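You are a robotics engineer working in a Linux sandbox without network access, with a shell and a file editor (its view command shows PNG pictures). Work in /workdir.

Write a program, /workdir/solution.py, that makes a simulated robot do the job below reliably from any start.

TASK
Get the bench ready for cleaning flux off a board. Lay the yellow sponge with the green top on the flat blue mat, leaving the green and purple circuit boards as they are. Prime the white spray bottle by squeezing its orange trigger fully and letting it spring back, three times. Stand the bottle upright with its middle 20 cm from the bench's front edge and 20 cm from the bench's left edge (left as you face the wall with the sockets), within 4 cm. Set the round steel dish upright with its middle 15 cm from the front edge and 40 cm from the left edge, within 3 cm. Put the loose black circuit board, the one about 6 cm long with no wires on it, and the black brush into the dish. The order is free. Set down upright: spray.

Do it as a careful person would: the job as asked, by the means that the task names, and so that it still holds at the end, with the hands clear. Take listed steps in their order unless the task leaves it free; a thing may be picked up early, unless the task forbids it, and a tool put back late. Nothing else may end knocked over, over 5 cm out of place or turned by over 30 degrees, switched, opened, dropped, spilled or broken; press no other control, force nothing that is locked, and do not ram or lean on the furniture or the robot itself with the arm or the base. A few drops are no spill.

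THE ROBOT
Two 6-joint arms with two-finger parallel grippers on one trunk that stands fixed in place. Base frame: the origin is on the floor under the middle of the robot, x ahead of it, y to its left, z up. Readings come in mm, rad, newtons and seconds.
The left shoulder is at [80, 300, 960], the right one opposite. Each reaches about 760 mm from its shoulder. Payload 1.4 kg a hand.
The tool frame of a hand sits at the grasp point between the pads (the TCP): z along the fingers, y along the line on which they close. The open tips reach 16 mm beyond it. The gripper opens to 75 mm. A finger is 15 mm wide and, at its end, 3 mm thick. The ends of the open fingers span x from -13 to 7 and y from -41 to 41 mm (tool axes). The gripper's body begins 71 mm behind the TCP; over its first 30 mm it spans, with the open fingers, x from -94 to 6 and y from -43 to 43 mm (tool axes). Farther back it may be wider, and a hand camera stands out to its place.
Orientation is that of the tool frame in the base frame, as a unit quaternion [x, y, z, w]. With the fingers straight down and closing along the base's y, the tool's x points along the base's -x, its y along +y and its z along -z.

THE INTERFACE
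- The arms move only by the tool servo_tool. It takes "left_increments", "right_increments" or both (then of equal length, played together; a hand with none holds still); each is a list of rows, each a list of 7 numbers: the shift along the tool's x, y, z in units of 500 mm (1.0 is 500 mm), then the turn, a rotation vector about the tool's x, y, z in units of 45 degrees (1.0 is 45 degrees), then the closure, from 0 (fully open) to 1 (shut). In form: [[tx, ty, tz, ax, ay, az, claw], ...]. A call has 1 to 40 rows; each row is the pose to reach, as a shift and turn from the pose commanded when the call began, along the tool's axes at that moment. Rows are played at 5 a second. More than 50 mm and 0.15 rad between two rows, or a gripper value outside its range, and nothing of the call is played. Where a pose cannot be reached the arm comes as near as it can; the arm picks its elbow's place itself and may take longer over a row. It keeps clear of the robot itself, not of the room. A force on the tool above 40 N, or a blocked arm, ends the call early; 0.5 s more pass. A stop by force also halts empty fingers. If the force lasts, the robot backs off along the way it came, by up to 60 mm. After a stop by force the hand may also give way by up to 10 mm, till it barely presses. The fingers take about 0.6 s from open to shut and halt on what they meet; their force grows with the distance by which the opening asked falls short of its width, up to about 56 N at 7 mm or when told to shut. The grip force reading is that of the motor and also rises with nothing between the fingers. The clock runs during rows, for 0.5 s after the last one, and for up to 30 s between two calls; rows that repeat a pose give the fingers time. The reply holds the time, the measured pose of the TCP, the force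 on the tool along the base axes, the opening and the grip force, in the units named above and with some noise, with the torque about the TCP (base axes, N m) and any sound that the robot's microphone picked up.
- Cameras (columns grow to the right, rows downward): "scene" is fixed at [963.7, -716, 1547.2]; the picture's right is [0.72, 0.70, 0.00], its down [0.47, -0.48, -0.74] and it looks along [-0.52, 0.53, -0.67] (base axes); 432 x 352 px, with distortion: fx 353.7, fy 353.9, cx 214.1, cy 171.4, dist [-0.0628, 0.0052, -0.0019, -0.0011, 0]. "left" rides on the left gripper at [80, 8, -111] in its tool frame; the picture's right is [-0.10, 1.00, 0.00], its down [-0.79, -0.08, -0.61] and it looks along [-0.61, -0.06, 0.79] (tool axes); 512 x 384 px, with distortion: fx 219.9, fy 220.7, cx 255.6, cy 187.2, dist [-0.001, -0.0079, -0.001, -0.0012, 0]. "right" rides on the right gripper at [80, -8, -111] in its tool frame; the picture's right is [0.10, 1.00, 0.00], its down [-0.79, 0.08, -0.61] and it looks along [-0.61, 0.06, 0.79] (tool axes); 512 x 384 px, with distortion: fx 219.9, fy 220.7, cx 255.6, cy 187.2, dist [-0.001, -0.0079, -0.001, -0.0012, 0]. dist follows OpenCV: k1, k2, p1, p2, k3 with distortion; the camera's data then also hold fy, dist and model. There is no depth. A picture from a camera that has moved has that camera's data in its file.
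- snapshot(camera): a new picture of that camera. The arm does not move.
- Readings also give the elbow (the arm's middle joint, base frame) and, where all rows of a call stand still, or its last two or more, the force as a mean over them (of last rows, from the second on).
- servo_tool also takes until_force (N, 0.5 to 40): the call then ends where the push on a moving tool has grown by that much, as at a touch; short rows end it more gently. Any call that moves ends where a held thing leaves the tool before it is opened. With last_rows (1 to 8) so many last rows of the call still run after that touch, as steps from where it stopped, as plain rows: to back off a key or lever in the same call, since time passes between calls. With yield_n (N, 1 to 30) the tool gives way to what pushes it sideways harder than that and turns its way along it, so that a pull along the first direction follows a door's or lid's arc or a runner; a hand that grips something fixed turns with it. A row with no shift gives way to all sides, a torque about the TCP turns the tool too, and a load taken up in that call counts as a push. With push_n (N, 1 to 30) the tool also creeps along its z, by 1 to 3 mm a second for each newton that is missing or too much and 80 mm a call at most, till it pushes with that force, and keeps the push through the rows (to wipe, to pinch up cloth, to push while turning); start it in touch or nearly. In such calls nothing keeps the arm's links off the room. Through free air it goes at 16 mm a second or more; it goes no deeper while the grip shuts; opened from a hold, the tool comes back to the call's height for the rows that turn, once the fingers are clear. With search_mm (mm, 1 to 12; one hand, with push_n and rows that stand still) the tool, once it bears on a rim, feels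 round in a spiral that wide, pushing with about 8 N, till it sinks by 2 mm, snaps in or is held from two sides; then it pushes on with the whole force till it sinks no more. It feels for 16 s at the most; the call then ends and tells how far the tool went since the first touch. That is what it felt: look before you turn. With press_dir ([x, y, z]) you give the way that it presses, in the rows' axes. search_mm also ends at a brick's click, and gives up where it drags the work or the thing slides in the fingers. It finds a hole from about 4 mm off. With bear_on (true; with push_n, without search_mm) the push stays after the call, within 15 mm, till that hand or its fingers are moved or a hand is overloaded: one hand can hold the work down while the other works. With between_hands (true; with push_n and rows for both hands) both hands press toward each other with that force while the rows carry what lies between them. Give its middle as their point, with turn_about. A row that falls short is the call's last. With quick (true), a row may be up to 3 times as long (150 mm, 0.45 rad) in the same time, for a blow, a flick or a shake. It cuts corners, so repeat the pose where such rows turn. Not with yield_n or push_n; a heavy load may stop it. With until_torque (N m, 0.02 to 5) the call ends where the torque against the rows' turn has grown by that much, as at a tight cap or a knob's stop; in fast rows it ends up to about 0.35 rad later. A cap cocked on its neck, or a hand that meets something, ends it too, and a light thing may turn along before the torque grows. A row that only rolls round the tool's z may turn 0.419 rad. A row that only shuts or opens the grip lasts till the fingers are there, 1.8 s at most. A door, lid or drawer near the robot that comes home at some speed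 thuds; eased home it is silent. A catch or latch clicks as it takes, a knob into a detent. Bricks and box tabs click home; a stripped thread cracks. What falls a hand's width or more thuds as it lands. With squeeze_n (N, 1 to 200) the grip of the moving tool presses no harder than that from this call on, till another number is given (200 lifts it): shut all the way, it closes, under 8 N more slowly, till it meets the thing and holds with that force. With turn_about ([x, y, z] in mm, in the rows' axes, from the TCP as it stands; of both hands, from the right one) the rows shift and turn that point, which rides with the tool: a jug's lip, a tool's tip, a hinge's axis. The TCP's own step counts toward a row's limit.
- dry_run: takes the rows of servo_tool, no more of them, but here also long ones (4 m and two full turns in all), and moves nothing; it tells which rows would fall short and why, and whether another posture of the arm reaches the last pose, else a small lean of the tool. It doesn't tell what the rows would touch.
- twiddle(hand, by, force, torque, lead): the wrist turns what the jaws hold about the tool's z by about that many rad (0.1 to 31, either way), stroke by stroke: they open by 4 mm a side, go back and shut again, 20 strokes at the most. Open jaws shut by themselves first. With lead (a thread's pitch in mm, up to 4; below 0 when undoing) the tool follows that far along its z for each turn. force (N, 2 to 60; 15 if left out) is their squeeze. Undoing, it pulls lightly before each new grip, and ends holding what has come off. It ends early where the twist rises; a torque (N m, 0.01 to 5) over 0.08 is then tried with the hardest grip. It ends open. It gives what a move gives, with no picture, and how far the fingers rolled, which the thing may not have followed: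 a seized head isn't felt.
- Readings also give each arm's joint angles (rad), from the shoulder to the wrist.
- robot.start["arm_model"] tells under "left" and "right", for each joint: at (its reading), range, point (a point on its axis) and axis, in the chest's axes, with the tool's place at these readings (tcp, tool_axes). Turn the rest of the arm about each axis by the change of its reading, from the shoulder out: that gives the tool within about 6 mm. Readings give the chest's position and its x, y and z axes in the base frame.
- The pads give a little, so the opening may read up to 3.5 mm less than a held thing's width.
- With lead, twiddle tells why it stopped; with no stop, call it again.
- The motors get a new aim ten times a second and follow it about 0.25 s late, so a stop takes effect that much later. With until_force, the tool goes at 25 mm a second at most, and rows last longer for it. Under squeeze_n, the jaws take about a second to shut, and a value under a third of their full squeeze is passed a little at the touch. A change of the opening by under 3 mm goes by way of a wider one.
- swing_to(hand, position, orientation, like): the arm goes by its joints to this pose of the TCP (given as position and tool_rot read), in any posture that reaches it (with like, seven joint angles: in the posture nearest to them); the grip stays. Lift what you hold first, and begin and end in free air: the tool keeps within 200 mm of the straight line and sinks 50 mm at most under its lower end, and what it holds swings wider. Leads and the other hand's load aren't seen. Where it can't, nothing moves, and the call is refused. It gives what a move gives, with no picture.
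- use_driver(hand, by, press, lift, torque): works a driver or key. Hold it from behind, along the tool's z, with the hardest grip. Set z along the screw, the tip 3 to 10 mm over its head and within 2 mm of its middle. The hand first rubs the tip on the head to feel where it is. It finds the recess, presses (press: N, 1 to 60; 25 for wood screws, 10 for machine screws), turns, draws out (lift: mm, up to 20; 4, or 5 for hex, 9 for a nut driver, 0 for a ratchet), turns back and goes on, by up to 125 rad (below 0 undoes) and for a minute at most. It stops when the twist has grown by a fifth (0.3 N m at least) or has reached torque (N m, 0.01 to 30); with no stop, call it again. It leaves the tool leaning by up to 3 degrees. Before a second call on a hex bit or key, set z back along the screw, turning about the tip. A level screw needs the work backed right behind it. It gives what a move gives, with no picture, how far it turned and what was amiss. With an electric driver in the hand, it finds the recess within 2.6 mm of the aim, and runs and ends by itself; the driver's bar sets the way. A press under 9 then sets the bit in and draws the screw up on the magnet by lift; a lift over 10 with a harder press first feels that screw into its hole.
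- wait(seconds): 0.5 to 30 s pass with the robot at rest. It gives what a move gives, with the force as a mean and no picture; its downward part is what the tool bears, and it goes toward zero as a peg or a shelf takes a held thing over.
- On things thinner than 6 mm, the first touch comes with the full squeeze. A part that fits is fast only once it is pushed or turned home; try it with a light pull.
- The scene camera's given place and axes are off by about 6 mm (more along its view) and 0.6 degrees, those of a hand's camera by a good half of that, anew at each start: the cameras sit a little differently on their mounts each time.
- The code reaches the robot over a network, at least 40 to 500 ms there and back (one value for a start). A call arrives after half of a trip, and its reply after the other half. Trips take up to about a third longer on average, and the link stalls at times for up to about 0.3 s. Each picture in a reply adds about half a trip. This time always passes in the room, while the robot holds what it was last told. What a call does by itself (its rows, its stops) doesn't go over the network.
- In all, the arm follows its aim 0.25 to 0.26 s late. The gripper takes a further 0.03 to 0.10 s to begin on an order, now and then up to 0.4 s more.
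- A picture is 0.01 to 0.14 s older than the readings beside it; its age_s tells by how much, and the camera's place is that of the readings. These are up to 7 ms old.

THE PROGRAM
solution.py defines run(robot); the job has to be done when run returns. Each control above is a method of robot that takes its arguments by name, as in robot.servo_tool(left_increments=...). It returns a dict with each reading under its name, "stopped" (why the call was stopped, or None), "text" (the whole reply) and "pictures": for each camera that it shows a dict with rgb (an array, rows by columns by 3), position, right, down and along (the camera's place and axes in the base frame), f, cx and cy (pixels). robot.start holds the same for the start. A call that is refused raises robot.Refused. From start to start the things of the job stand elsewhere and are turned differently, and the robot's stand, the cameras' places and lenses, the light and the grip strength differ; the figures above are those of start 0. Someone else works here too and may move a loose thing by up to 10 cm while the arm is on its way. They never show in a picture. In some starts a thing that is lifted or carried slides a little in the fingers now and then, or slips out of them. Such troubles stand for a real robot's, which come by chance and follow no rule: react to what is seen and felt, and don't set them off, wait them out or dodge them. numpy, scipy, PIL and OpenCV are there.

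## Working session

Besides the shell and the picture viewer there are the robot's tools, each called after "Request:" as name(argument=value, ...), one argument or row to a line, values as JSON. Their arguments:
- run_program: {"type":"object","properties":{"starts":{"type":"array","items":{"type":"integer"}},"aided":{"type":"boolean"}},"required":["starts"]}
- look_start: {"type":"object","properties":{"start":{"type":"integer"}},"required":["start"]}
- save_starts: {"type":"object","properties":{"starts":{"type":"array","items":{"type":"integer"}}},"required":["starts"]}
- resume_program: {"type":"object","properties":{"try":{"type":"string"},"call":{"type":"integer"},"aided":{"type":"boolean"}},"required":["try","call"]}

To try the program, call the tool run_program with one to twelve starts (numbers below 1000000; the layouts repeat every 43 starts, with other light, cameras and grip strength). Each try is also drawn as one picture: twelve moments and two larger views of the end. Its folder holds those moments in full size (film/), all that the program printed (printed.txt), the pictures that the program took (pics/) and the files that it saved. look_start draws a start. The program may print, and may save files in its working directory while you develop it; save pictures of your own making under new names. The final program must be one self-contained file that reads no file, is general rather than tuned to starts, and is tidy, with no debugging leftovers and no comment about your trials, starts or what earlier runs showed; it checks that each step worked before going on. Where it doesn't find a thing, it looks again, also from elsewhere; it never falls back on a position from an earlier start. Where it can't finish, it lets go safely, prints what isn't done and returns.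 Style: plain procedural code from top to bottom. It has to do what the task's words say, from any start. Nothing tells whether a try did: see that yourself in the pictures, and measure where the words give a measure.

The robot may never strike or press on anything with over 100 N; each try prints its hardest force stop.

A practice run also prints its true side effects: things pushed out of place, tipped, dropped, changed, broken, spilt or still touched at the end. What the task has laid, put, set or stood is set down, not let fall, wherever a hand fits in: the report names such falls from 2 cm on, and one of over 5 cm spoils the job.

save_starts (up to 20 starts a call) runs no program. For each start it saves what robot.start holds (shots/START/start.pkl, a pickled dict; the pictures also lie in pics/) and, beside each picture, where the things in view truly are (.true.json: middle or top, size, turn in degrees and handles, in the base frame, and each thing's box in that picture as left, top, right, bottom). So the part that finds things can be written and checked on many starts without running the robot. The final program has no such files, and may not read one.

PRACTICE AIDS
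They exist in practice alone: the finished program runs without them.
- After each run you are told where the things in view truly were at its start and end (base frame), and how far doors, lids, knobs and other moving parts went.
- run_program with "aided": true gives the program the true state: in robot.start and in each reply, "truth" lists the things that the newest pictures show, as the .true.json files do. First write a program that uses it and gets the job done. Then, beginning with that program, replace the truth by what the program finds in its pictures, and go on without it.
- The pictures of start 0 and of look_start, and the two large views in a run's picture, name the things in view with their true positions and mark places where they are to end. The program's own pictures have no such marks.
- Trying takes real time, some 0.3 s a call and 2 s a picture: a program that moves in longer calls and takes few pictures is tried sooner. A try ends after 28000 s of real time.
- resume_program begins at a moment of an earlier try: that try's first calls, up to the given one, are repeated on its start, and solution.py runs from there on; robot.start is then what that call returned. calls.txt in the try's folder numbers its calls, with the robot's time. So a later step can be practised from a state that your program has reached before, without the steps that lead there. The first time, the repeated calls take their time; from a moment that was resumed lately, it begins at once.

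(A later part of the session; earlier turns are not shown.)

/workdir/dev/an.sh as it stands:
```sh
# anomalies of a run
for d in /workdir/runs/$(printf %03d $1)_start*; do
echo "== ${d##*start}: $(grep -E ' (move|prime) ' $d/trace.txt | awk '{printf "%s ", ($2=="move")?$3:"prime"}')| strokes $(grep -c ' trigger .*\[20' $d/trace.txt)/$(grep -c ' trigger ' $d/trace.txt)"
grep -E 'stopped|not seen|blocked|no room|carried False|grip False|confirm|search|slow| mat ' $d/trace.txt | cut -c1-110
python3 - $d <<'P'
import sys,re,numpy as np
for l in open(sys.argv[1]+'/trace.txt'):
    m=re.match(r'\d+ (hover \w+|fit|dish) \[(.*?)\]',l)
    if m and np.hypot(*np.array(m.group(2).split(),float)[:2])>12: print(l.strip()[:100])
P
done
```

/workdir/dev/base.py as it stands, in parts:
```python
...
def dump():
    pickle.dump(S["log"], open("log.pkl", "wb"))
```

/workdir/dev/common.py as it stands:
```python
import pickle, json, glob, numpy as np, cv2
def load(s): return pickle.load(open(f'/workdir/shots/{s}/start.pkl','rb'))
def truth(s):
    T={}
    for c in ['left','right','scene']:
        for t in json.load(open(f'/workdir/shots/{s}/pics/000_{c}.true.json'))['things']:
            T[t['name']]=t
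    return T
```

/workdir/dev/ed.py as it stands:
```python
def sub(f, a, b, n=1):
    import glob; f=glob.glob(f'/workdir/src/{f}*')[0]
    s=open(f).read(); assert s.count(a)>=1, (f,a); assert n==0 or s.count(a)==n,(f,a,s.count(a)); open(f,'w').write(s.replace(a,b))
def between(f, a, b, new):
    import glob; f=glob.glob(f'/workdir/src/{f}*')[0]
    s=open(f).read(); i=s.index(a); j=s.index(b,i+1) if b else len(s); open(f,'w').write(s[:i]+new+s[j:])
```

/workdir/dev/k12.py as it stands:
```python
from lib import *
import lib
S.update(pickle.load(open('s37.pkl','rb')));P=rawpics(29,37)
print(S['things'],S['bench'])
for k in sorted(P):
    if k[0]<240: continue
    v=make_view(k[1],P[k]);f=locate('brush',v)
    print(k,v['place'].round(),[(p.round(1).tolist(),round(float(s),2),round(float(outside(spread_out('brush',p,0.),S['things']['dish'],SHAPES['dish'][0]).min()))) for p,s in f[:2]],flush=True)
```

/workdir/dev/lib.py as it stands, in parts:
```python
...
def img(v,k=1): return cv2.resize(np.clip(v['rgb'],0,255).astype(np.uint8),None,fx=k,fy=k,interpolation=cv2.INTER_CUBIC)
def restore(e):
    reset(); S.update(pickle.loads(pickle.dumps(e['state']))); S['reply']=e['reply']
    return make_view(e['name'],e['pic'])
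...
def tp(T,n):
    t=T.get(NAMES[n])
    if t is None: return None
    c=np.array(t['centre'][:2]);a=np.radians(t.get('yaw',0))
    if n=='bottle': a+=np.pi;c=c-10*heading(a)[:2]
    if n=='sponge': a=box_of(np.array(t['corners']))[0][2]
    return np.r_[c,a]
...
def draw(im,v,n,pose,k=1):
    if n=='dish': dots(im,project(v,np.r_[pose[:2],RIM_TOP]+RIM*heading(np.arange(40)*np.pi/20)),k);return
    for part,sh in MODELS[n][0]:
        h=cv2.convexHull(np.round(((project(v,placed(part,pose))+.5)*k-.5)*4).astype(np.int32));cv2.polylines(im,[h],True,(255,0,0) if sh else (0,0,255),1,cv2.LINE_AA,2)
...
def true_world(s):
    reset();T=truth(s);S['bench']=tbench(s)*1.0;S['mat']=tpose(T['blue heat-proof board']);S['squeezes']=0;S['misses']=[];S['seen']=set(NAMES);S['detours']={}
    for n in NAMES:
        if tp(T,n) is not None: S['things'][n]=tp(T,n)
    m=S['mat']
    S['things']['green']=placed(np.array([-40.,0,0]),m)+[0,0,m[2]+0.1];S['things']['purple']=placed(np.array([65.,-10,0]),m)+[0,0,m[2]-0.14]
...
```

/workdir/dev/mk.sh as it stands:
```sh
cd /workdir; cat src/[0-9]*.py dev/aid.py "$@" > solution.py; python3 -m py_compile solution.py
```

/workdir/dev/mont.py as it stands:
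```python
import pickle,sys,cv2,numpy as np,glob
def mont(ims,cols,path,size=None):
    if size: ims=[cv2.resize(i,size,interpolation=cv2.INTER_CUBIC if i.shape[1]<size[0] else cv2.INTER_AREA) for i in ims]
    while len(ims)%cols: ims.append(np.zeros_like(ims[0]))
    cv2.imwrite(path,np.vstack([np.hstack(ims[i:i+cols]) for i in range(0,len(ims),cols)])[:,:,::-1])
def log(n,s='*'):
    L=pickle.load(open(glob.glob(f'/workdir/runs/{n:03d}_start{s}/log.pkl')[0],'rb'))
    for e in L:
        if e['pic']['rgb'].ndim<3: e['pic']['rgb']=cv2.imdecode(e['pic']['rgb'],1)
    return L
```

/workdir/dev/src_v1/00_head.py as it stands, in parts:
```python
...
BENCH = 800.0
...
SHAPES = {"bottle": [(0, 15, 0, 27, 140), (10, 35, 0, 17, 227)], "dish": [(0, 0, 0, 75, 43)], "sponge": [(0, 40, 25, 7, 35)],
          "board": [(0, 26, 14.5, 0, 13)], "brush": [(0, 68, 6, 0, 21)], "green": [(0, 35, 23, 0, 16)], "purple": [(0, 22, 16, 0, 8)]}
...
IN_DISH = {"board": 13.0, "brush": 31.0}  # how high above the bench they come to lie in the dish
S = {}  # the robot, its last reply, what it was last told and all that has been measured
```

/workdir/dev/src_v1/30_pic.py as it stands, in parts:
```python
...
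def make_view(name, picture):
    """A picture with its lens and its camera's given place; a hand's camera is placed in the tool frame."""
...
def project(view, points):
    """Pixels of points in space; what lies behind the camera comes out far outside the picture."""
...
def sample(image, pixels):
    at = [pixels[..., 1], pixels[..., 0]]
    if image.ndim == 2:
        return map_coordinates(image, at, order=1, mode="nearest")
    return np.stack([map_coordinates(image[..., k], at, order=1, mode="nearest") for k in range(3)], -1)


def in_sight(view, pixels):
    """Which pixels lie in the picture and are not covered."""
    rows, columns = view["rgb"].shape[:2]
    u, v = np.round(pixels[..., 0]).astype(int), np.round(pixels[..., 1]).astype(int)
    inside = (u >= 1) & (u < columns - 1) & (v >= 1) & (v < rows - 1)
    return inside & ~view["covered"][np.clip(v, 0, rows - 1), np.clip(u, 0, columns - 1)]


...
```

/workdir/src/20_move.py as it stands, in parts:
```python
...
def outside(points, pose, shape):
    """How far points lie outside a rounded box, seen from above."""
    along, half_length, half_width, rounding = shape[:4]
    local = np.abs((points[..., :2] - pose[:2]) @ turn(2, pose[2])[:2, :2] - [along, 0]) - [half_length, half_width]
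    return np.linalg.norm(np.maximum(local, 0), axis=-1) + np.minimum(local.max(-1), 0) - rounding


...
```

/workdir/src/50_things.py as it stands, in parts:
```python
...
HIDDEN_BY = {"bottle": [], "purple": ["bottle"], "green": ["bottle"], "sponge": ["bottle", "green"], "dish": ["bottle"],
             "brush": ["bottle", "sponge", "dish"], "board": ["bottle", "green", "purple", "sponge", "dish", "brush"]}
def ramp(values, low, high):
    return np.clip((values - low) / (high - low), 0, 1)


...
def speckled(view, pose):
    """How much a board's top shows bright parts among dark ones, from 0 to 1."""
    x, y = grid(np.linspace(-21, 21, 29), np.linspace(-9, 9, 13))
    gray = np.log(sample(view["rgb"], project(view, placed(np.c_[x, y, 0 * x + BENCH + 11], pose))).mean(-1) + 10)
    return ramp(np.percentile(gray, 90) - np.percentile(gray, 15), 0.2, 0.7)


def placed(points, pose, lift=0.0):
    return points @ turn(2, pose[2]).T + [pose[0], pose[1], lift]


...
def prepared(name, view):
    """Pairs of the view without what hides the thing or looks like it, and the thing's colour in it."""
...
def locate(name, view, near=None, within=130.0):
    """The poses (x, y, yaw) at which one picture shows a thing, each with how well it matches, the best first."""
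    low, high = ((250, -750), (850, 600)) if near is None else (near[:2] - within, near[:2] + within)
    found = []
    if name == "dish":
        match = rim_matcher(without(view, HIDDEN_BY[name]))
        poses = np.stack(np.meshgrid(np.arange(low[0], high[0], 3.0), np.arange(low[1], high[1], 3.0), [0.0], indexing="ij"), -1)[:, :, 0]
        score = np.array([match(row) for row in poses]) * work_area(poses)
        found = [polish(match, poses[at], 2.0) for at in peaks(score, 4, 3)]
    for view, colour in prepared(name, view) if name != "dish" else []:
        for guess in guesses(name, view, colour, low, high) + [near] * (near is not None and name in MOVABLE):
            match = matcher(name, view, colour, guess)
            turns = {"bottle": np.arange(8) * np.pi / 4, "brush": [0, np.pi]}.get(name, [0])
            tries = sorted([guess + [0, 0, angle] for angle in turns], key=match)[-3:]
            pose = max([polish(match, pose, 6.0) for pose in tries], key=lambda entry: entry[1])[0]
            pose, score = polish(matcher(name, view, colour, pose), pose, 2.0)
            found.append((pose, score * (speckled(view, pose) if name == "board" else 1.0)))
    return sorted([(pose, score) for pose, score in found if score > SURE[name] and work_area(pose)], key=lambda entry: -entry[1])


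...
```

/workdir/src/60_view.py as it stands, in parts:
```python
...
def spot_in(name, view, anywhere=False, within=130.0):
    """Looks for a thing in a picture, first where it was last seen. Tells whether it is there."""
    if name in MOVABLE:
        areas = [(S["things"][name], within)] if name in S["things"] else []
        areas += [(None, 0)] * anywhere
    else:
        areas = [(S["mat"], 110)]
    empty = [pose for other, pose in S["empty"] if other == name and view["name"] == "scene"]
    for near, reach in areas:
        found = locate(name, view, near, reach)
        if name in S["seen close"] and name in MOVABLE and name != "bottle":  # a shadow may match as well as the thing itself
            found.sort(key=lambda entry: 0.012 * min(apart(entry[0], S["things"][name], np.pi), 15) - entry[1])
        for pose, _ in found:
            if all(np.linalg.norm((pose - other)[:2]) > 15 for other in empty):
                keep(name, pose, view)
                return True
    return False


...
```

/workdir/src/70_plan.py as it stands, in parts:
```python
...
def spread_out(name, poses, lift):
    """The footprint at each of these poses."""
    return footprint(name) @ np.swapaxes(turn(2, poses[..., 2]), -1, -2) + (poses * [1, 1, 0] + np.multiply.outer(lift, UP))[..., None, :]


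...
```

```bash
cd /workdir/dev; cat > k16.py <<'E'
from lib import *
import itertools
R=pickle.load(open('k13.pkl','rb'))
def stands_out(view, pose, mm=9, lev=(0.1,0.4)):
    along = np.linspace(-60, 30, 19)
    line = placed(np.c_[along, 0*along, BENCH + 10.5 + 0.12*along], pose)
    middle = project(view, line)
    normal = (middle[-1] - middle[0])[::-1] * [1, -1] / (np.linalg.norm(middle[-1] - middle[0])+1e-9)
    reach = view["K"][0,0] * mm / np.maximum((line-view['place'])@view['axes'][:,2],20) + 1
    pixels = middle + np.array([-1,0,1])[:,None,None]*reach[:,None]*normal
    one,bar,other = sample(np.log(view["rgb"].mean(2) + 10),pixels)
    seen = in_sight(view, pixels).all(0)
    return (ramp(np.minimum(one,other)-bar, *lev) * seen).sum() / max(seen.sum(), 12)
out=[]
for key,g in itertools.groupby(R,key=lambda r:r[1:3]):
    L=log(*key)
    for i,h in itertools.groupby(g,key=lambda r:r[3]):
        v=restore(L[i]);vs={n:prepared(n,v)[0][0] for n in IN_DISH}
        for r in h:
            d=np.linalg.norm(np.r_[r[5][:2],BENCH]-v['place'])
            el=(v['place'][2]-BENCH)/d
            f=[stands_out(vs['brush'],r[5],mm,lev) for mm in (8,11) for lev in ((0.1,0.4),(0.2,0.6))] if r[0]=='brush' else [0]*4
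            gap=outside(spread_out(r[0],r[5],0.),S['things']['dish'],SHAPES['dish'][0]).min() if 'dish' in S['things'] else 99
            out.append((*r,v['name']=='scene',d,el,gap,f))
pickle.dump(out,open('k16.pkl','wb'))
E
time python3 k16.py; cat > k17.py <<'E'
from lib import *
out=pickle.load(open('k16.pkl','rb'))
for name in ('brush','board'):
  for scene in (True,False):
    for true in (True,False):
        r=[x for x in out if x[0]==name and x[8]==scene and x[7]==true]
        if true: # best per view
            b={}
            for x in r:
                if x[1:4] not in b or x[6]>b[x[1:4]][6]: b[x[1:4]]=x
            r=list(b.values())
        for near in ((True,False) if not scene else (None,)):
            q=[x for x in r if near is None or (x[9]<380 and x[10]>0.4)==near]
            if not q: continue
            pc=[0,2,10,50] if true else [50,90,98,100]
            print(name,'scene' if scene else f'hand near={near}',true,len(q),'score',np.percentile([x[6] for x in q],pc).round(2),*([np.percentile([x[12][k] for x in q],pc).round(2) for k in range(4)] if name=='brush' else []))
E
python3 k17.py
```

```text
brush scene True 98 score [0.89 0.92 0.95 0.97] [1. 1. 1. 1.] [0.99 1.   1.   1.  ] [1. 1. 1. 1.] [1. 1. 1. 1.]
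brush scene False 40 score [0.69 0.78 0.84 0.85] [0.   0.59 1.   1.  ] [0.   0.47 1.   1.  ] [0.02 0.87 1.   1.  ] [0.   0.57 1.   1.  ]
brush hand near=True True 94 score [0.71 0.78 0.93 0.96] [0.   0.4  0.91 1.  ] [0.   0.31 0.76 0.96] [0.   0.62 0.98 1.  ] [0.   0.46 0.84 1.  ]
brush hand near=False True 21 score [0.89 0.89 0.91 0.96] [0.   0.1  0.72 0.97] [0.   0.1  0.58 0.95] [0.   0.07 0.67 1.  ] [0.   0.07 0.64 1.  ]
brush hand near=True False 408 score [0.73 0.87 0.91 0.95] [0.12 1.   1.   1.  ] [0.09 1.   1.   1.  ] [0.18 1.   1.   1.  ] [0.15 1.   1.   1.  ]
brush hand near=False False 803 score [0.77 0.87 0.93 0.97] [0.27 1.   1.   1.  ] [0.18 1.   1.   1.  ] [0.31 1.   1.   1.  ] [0.23 1.   1.   1.  ]
board scene True 96 score [0.83 0.84 0.91 0.97]
board scene False 25 score [0.76 0.8  0.97 0.97]
board hand near=True True 81 score [0.92 0.95 0.97 0.98]
board hand near=True False 186 score [0.72 0.82 0.88 0.95]
board hand near=False False 414 score [0.74 0.85 0.94 0.96]
real	1m17.132s
user	1m15.286s
sys	0m2.558s
```

```bash
cd /workdir/dev; cat > k18.py <<'E'
from lib import *
out=pickle.load(open('k16.pkl','rb'))
def tile(x):
    v=restore(log(*x[1:3])[x[3]]);k=3 if x[8] else 1
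    im=img(v,k);draw(im,v,x[0],x[5],k);c=project(v,np.r_[x[5][:2],BENCH])*k
    im=cv2.getRectSubPix(im,(200,170),(float(c[0]),float(c[1])))
    cv2.putText(im,f'{x[1]}/{x[2]} {x[4][:9]}',(2,12),0,0.42,(255,255,0));cv2.putText(im,f'{x[6]:.2f} f{x[12][2]:.2f} g{x[11]:.0f} d{x[9]:.0f}',(2,164),0,0.42,(0,255,255));return im
def top(name,scene,n,key,true=False):
    r=sorted([x for x in out if x[0]==name and x[8]==scene and x[7]==true and (scene or (x[9]<380 and x[10]>0.4))],key=key);seen=set();o=[]
    for x in r:
        if x[1:3] not in seen: seen.add(x[1:3]);o.append(x)
    return o[:n]
rows=[top('brush',True,7,lambda x:-x[6]*x[12][2]),top('brush',False,7,lambda x:-x[6]*x[12][2]),top('brush',False,14,lambda x:-x[6]*x[12][2])[7:],top('board',True,7,lambda x:-x[6]),top('board',False,7,lambda x:-x[6])]
b={}
for x in out:
    if x[0]=='brush' and x[7] and not x[8] and (x[1:4] not in b or x[6]>b[x[1:4]][6]): b[x[1:4]]=x
rows.append(sorted(b.values(),key=lambda x:x[6]*x[12][2])[:7])
cv2.imwrite('a.png',np.vstack([np.hstack([tile(x) for x in r]+[np.zeros((170,200,3),np.uint8)]*(7-len(r))) for r in rows])[...,::-1])
E
python3 k18.py
```

```text
(no output)
```

View /workdir/dev/a.png

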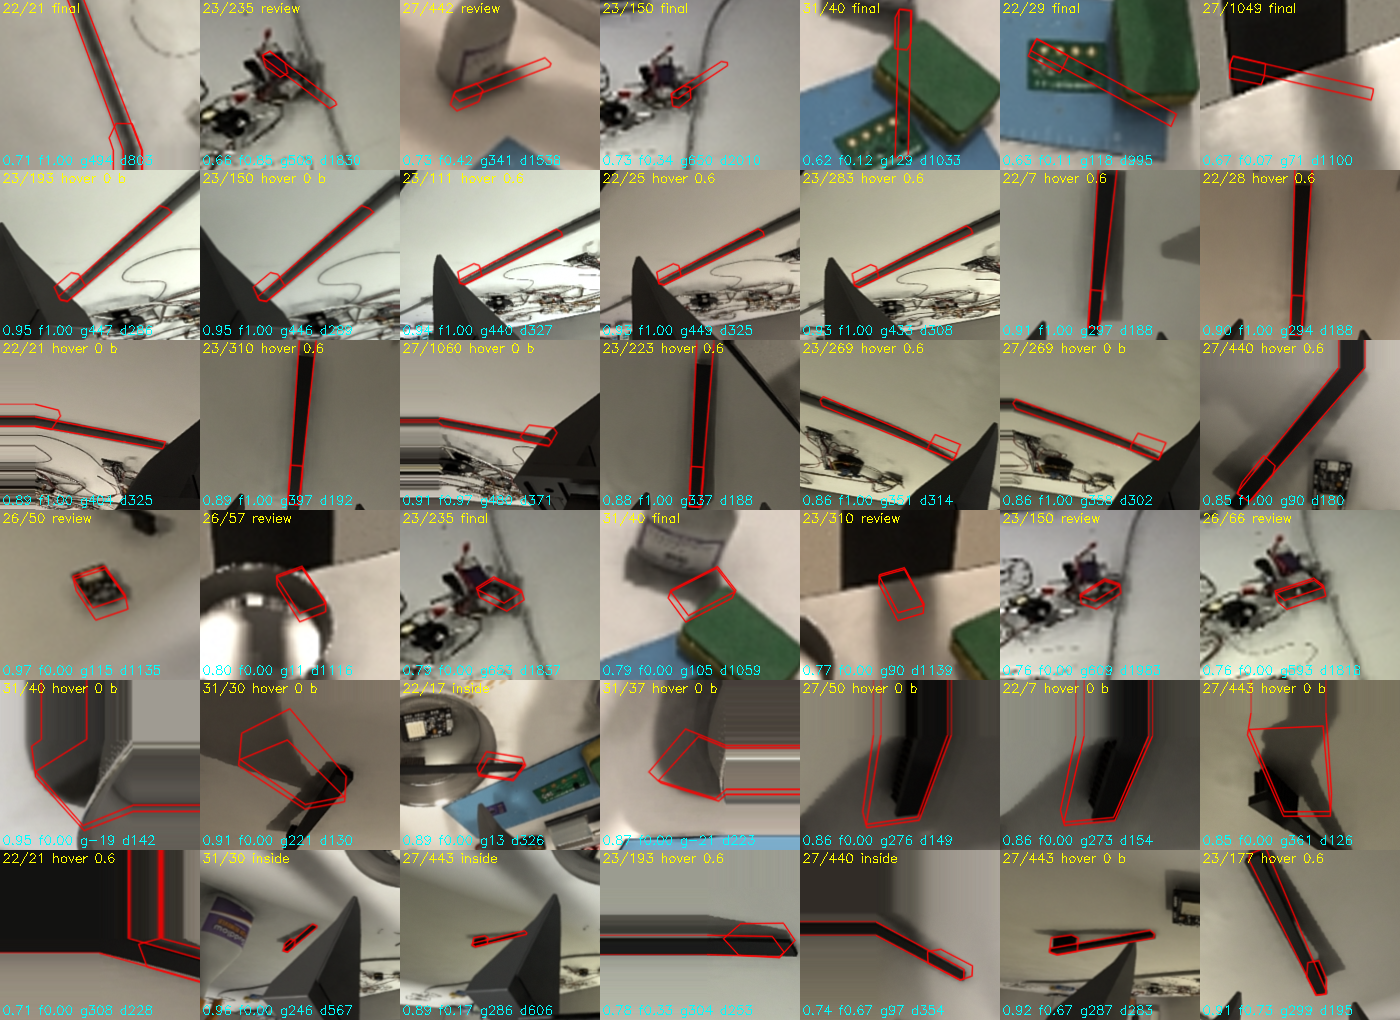

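```bash
cd /workdir/dev; python3 - <<'E'
from ed import *
sub('50','''def placed(points, pose, lift=0.0):''','''def stands_out(view, pose):
    """How much a brush's handle is darker than what lies on both sides of it, from 0 to 1."""
    along = np.linspace(-60, 30, 19)
    line = placed(np.c_[along, 0 * along, BENCH + 10.5 + 0.12 * along], pose)
    middle = project(view, line)
    normal = (middle[-1] - middle[0])[::-1] * [1, -1] / (np.linalg.norm(middle[-1] - middle[0]) + 1e-9)
    reach = 11 * view["K"][0, 0] / np.maximum((line - view["place"]) @ view["axes"][:, 2], 20) + 1
    pixels = middle + np.multiply.outer([-1, 0, 1], np.outer(reach, normal))
    one, bar, other = sample(np.log(view["rgb"].mean(2) + 10), pixels)
    seen = in_sight(view, pixels).all(0)
    return ramp((ramp(np.minimum(one, other) - bar, 0.1, 0.4) * seen).sum() / max(seen.sum(), 12), 0.15, 0.55)


def placed(points, pose, lift=0.0):''')
sub('50','''            found.append((pose, score * (speckled(view, pose) if name == "board" else 1.0)))''','''            found.append((pose, score * (speckled(view, pose) if name == "board" else stands_out(view, pose) if name == "brush" else 1)))''')
sub('60','''        found = locate(name, view, near, reach)
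''','''        found = locate(name, view, near, reach)
        if near is None and name in IN_DISH:  # here and there, shadows and clutter look much like them
            least, farthest = (0.78, np.inf) if view["name"] == "scene" else (0.88, 330)
            found = [(pose, score) for pose, score in found if score > least and np.linalg.norm((pose - view["place"])[:2]) < farthest]
''')
E
cat > k19.py <<'E'
# scene sightings at the saved starts
from lib import *
from multiprocessing import Pool
def one(s):
    true_world(s);S['things']={};S['seen']=set();st=load(s);S['reply']=st
    v=make_view('scene',st['pictures']['scene']);T=truth(s);o=[]
    for n in HIDDEN_BY:
        if n in IN_DISH:
            f=locate(n,v);t=tp(T,n)
            g=[x[1] for x in f if t is not None and np.linalg.norm((x[0]-t)[:2])<30];b=[x[1] for x in f if t is None or np.linalg.norm((x[0]-t)[:2])>=30]
            o.append(f"{n[:2]} {max(g,default=0):.2f}/{max(b,default=0):.2f}")
        spot_in(n,v,True)
    return f"{s}: "+" ".join(o)
if __name__=='__main__':
    with Pool(2) as p: print(" | ".join(p.map(one,sorted(int(x) for x in os.listdir('/workdir/shots')))))
E
time python3 k19.py; sed -i 's/if k\[0\]<240: continue/if not 240<k[0]<300: continue/' k12.py; python3 k12.py
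```

```text
0: br 0.96/0.00 bo 0.92/0.00 | 1: br 0.98/0.00 bo 0.99/0.00 | 2: br 0.98/0.00 bo 0.99/0.00 | 3: br 0.99/0.00 bo 0.88/0.00 | 4: br 0.93/0.00 bo 0.99/0.00 | 5: br 0.98/0.00 bo 0.90/0.00 | 6: br 0.97/0.00 bo 0.91/0.00 | 7: br 0.97/0.00 bo 0.92/0.00 | 8: br 0.98/0.00 bo 0.97/0.77 | 9: br 0.97/0.00 bo 0.98/0.00 | 10: br 0.98/0.00 bo 0.98/0.00 | 11: br 0.98/0.00 bo 0.96/0.00 | 12: br 0.96/0.00 bo 0.84/0.00 | 13: br 0.97/0.95 bo 0.98/0.00 | 14: br 0.96/0.00 bo 0.85/0.00 | 15: br 0.98/0.00 bo 0.86/0.00 | 16: br 0.94/0.00 bo 0.98/0.00 | 17: br 0.92/0.00 bo 0.93/0.00 | 18: br 0.98/0.00 bo 0.98/0.00 | 19: br 0.98/0.00 bo 0.96/0.00 | 20: br 0.97/0.00 bo 0.98/0.00 | 21: br 0.89/0.00 bo 0.93/0.00 | 22: br 0.95/0.78 bo 0.98/0.00 | 23: br 0.96/0.00 bo 0.97/0.61 | 24: br 0.98/0.00 bo 0.98/0.00 | 25: br 0.97/0.00 bo 0.96/0.00 | 26: br 0.99/0.00 bo 0.99/0.00 | 27: br 0.97/0.00 bo 0.85/0.00 | 28: br 0.95/0.00 bo 0.97/0.00 | 29: br 0.99/0.00 bo 0.99/0.00 | 30: br 0.98/0.00 bo 0.96/0.00 | 31: br 0.98/0.00 bo 0.96/0.00 | 32: br 0.98/0.00 bo 0.87/0.00 | 33: br 0.98/0.00 bo 0.93/0.00 | 34: br 0.99/0.00 bo 0.99/0.00 | 35: br 0.95/0.00 bo 0.94/0.00 | 36: br 0.74/0.00 bo 0.96/0.00 | 37: br 0.97/0.00 bo 0.91/0.00 | 38: br 0.97/0.00 bo 0.98/0.00 | 39: br 0.95/0.74 bo 0.99/0.75 | 40: br 0.00/0.00 bo 0.85/0.73 | 41: br 0.00/0.96 bo 0.00/0.99
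{'bottle': array([521.41, 163.1 ,   3.59]), 'purple': array([660.35, -27.11,   1.5 ]), 'green': array([670.16,  79.59,   1.7 ]), 'sponge': array([652.38, 146.56,   0.17]), 'dish': array([469.15, -38.08,   0.09]), 'brush': array([ 374.25, -375.3 ,    0.62])} [322.83 357.73   0.  ]
(241, 'scene') [ 956. -444. 1610.] []
(243, 'right') [ 371. -107. 1058.] []
(245, 'right') [ 351.  -41. 1059.] [([741.0, -484.5, 4.3], 0.85, 405), ([746.6, -457.3, 4.3], 0.8, 389)]
(247, 'right') [ 426. -153. 1057.] []
(249, 'right') [ 285. -230.  974.] []
(255, 'scene') [ 956. -444. 1610.] []
(257, 'right') [ 271. -174. 1077.] []
(259, 'right') [ 374. -106. 1056.] []
(262, 'right') [ 516. -172.  971.] []
(269, 'scene') [ 956. -444. 1610.] []
(271, 'right') [ 261. -172. 1077.] []
(273, 'right') [ 372. -107. 1057.] []
(275, 'right') [306. -58. 934.] [([725.5, -759.6, 1.4], 0.84, 630), ([726.2, -760.8, 1.5], 0.8, 630)]
(281, 'scene') [ 956. -444. 1610.] []
(283, 'right') [ 271. -174. 1078.] []
(285, 'right') [ 373. -109. 1058.] []
(290, 'left') [308. -37. 886.] [([749.2, 76.4, 4.1], 0.87, 171), ([716.3, -429.1, 6.2], 0.74, 348)]
(296, 'scene') [ 956. -444. 1610.] []
(298, 'right') [ 272. -174. 1077.] []
real	3m44.040s
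user	6m26.752s
sys	0m3.743s
```

```bash
cd /workdir/dev; cat > k20.py <<'E'
from lib import *
ims=[]
for s in (36,40,41):
    true_world(s);S['things']={};S['seen']=set();st=load(s);S['reply']=st
    v=make_view('scene',st['pictures']['scene']);T=truth(s);im=img(v,1);im[v['covered'],2]=160
    for n in HIDDEN_BY: spot_in(n,v,True)
    for n in IN_DISH:
        draw(im,v,n,tp(T,n));print(s,n,tp(T,n),S['things'].get(n))
    ims.append(im)
cv2.imwrite('a.png',np.hstack(ims)[...,::-1])
E
python3 k20.py
```

```text
36 board [ 477.  -214.     1.4] [ 490.25 -211.26    1.44]
36 brush [ 339.   -306.      0.24] None
40 board [636.   -47.    -1.73] [636.19 -39.86   1.37]
40 brush [ 408.   -307.     -0.44] None
41 board [ 584.  -188.    -1.4] [ 575.7  -146.62    1.7 ]
41 brush [ 588.   -297.     -1.85] [ 575.7  -255.47    4.41]
```

View /workdir/dev/a.png

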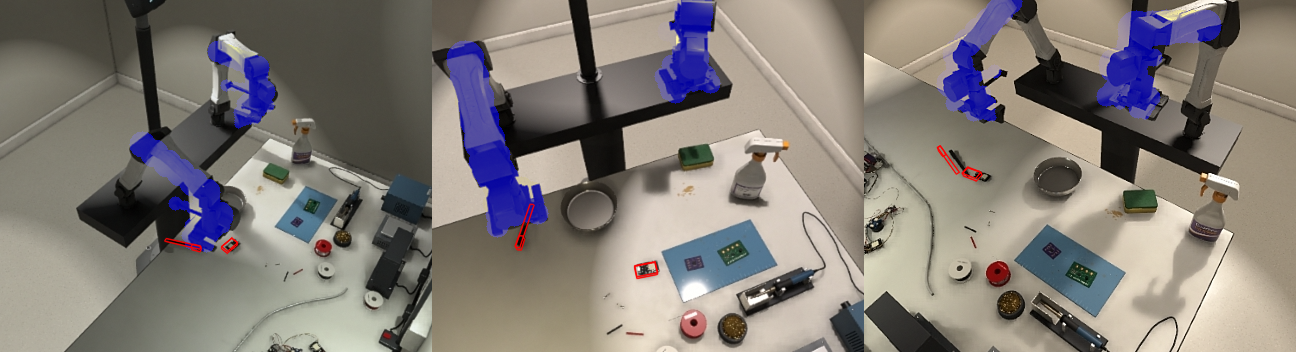

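```bash
cd /workdir; cat > dev/force.py <<'E'
_grips = grips
def grips(name):
    g = _grips(name)
    if name == "sponge":
        return [dict(x, cost=x["cost"] - 4.4) for x in g if abs(x["R"][2, 1]) > 0.25]
    if name == "brush":
        return [dict(x, cost=x["cost"] - 5) for x in g if abs(x["skew"]) > 0.7 and x["R"][2, 2] > -0.8]
    return g
E
sh dev/mk.sh dev/force.py
```

```text
(no output)
```

Request:
run_program(
  starts=[3010,3013,3040,3051],
  aided=true,
)

```text
start 3010: the program ran to its end; ended at 401 s after 196 calls; force stops 0; side effects: none; picture: runs/034_start3010/film.png
truly, at the start (base frame, mm): sponge middle [513.0, 57.0, 816.0]; blue heat-proof board middle [725.0, -20.0, 802.0], turned -90.0 degrees; flux remover spray middle [636.0, 261.0, 912.0], turned -128.0 degrees; flux remover spray trigger middle [655.0, 285.0, 980.0], turned to -0.0 degrees (shut 0.0, open 20.0); bench left corner top [550.0, 70.0, 800.0], turned -90.0 degrees; parts dish middle [473.0, -199.0, 821.0], turned 140.0 degrees; spare controller board middle [611.0, -364.0, 806.0], turned -51.0 degrees; flux brush middle [524.0, -516.0, 805.0], turned -134.0 degrees
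truly, at the end (base frame, mm): sponge middle [513.0, 57.0, 816.0]; blue heat-proof board middle [725.0, -20.0, 802.0], turned -90.0 degrees; flux remover spray middle [593.0, 108.0, 912.0], turned 97.0 degrees; flux remover spray trigger middle [597.0, 78.0, 980.0], turned to -0.0 degrees (shut 0.0, open 20.0); bench left corner top [550.0, 70.0, 800.0], turned -90.0 degrees; parts dish middle [519.0, -98.0, 821.0], turned 137.0 degrees; spare controller board middle [510.0, -65.0, 820.0], turned 20.0 degrees; flux brush middle [531.0, -96.0, 831.0], turned -168.0 degrees
truly, parts that move: flux remover spray trigger turns from 0 (shut) to 20 (open) degrees: -0 at the start, -0 to 20 on the way, -0 at the end; station heat dial turns from -80 (shut) to 80 (open) degrees: -80 at the start, -80 to -80 on the way, -80 at the end; station power key slides from 0 (shut) to 2 (open) mm: -0 at the start, -0 to -0 on the way, -0 at the end
Not done: laying the sponge on the mat.

start 3013: the program ran to its end; ended at 596 s after 252 calls; force stops 0; side effects: none; picture: runs/034_start3013/film.png
truly, at the start (base frame, mm): sponge middle [399.0, -77.0, 816.0]; blue heat-proof board middle [675.0, -20.0, 802.0], turned -90.0 degrees; flux remover spray middle [468.0, 251.0, 912.0], turned 83.0 degrees; flux remover spray trigger middle [464.0, 221.0, 980.0], turned to -0.0 degrees (shut 0.0, open 20.0); bench left corner top [500.0, 70.0, 800.0], turned -90.0 degrees; parts dish middle [482.0, -259.0, 821.0], turned -82.0 degrees; spare controller board middle [599.0, -238.0, 806.0], turned -91.0 degrees; flux brush middle [505.0, -459.0, 805.0], turned -104.0 degrees
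truly, at the end (base frame, mm): sponge middle [648.0, 96.0, 820.0]; blue heat-proof board middle [675.0, -20.0, 802.0], turned -90.0 degrees; flux remover spray middle [527.0, 98.0, 912.0], turned 70.0 degrees; flux remover spray trigger middle [517.0, 69.0, 980.0], turned to -0.0 degrees (shut 0.0, open 20.0); bench left corner top [500.0, 70.0, 800.0], turned -90.0 degrees; parts dish middle [479.0, -93.0, 821.0], turned -80.0 degrees; spare controller board middle [496.0, -118.0, 820.0], turned -149.0 degrees; flux brush middle [483.0, -98.0, 841.0], turned -151.0 degrees
truly, parts that move: flux remover spray trigger turns from 0 (shut) to 20 (open) degrees: -0 at the start, -0 to 20 on the way, -0 at the end; station heat dial turns from -80 (shut) to 80 (open) degrees: -80 at the start, -80 to -80 on the way, -80 at the end; station power key slides from 0 (shut) to 2 (open) mm: -0 at the start, -0 to -0 on the way, -0 at the end; hot plate power key slides from 0 (shut) to 2 (open) mm: -0 at the start, -0 to -0 on the way, -0 at the end
All done.

start 3040: the program ran to its end; ended at 510 s after 242 calls; force stops 0; side effects: none; picture: runs/034_start3040/film.png
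truly, at the start (base frame, mm): sponge middle [573.0, 195.0, 816.0]; blue heat-proof board middle [725.0, 80.0, 802.0], turned -90.0 degrees; flux remover spray middle [461.0, 361.0, 912.0], turned 159.0 degrees; flux remover spray trigger middle [490.0, 350.0, 980.0], turned to -0.0 degrees (shut 0.0, open 20.0); bench left corner top [550.0, 170.0, 800.0], turned -90.0 degrees; parts dish middle [474.0, -152.0, 821.0], turned -87.0 degrees; spare controller board middle [631.0, -132.0, 806.0], turned 137.0 degrees; flux brush middle [610.0, -369.0, 805.0], turned -86.0 degrees
truly, at the end (base frame, mm): sponge middle [683.0, 185.0, 820.0]; blue heat-proof board middle [725.0, 80.0, 802.0], turned -90.0 degrees; flux remover spray middle [579.0, 203.0, 912.0], turned 108.0 degrees; flux remover spray trigger middle [589.0, 174.0, 980.0], turned to -0.0 degrees (shut 0.0, open 20.0); bench left corner top [550.0, 170.0, 800.0], turned -90.0 degrees; parts dish middle [534.0, 8.0, 821.0], turned -79.0 degrees; spare controller board middle [536.0, -22.0, 820.0], turned -179.0 degrees; flux brush middle [540.0, 2.0, 833.0], turned -6.0 degrees
truly, parts that move: flux remover spray trigger turns from 0 (shut) to 20 (open) degrees: -0 at the start, -0 to 20 on the way, -0 at the end; station heat dial turns from -80 (shut) to 80 (open) degrees: -80 at the start, -80 to -80 on the way, -80 at the end
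All done.

start 3051: the program ran to its end; ended at 524 s after 226 calls; force stops 0; side effects: none; picture: runs/034_start3051/film.png
truly, at the start (base frame, mm): sponge middle [391.0, 281.0, 816.0]; blue heat-proof board middle [675.0, 230.0, 802.0], turned -90.0 degrees; flux remover spray middle [384.0, 470.0, 912.0], turned 102.0 degrees; flux remover spray trigger middle [390.0, 440.0, 980.0], turned to -0.0 degrees (shut 0.0, open 20.0); bench left corner top [500.0, 320.0, 800.0], turned -90.0 degrees; parts dish middle [460.0, 28.0, 821.0], turned 158.0 degrees; spare controller board middle [584.0, -188.0, 806.0], turned -80.0 degrees; flux brush middle [588.0, -297.0, 805.0], turned -106.0 degrees; clear balance plug middle [766.0, -474.0, 848.0], turned -151.0 degrees; LED strip offcut middle [744.0, -512.0, 804.0]; black sleeved pack cable middle [754.0, -512.0, 834.0]; black shrink sleeve middle [745.0, -70.0, 802.0], turned 10.0 degrees; green power board middle [675.0, 270.0, 809.0], turned -84.0 degrees; purple pasted board middle [665.0, 165.0, 806.0], turned -98.0 degrees; purple battery pack middle [769.0, -545.0, 843.0], turned -88.0 degrees; motor driver board middle [836.0, -323.0, 804.0], turned -12.0 degrees
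truly, at the end (base frame, mm): sponge middle [657.0, 338.0, 820.0]; blue heat-proof board middle [675.0, 230.0, 802.0], turned -90.0 degrees; flux remover spray middle [512.0, 361.0, 912.0], turned -19.0 degrees; flux remover spray trigger middle [483.0, 371.0, 980.0], turned to -0.0 degrees (shut 0.0, open 20.0); bench left corner top [500.0, 320.0, 800.0], turned -90.0 degrees; parts dish middle [483.0, 155.0, 821.0], turned 159.0 degrees; spare controller board middle [511.0, 142.0, 820.0], turned -130.0 degrees; flux brush middle [486.0, 151.0, 841.0], turned -140.0 degrees
truly, parts that move: flux remover spray trigger turns from 0 (shut) to 20 (open) degrees: -0 at the start, -0 to 20 on the way, -0 at the end; hot plate power key slides from 0 (shut) to 2 (open) mm: -0 at the start, -0 to -0 on the way, -0 at the end; station heat dial turns from -80 (shut) to 80 (open) degrees: -80 at the start, -80 to -80 on the way, -80 at the end
All done.
```

```bash
cd /workdir; sh dev/an.sh 34; grep -h 'in dish brush' runs/034*/trace.txt | awk '{printf "%.2f ",$5}'; sh dev/mk.sh; cp -r src dev/src_v2
```

```text
== 3010: bottle prime dish board brush | strokes 3/3
== 3013: sponge bottle prime dish board brush | strokes 3/3
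150 search board
== 3040: sponge bottle prime dish board brush | strokes 3/3
== 3051: sponge bottle prime dish dish board brush | strokes 3/3
308 hover dish [41.1 86.5  0. ]
0.92 1.00 1.00 0.75 
```

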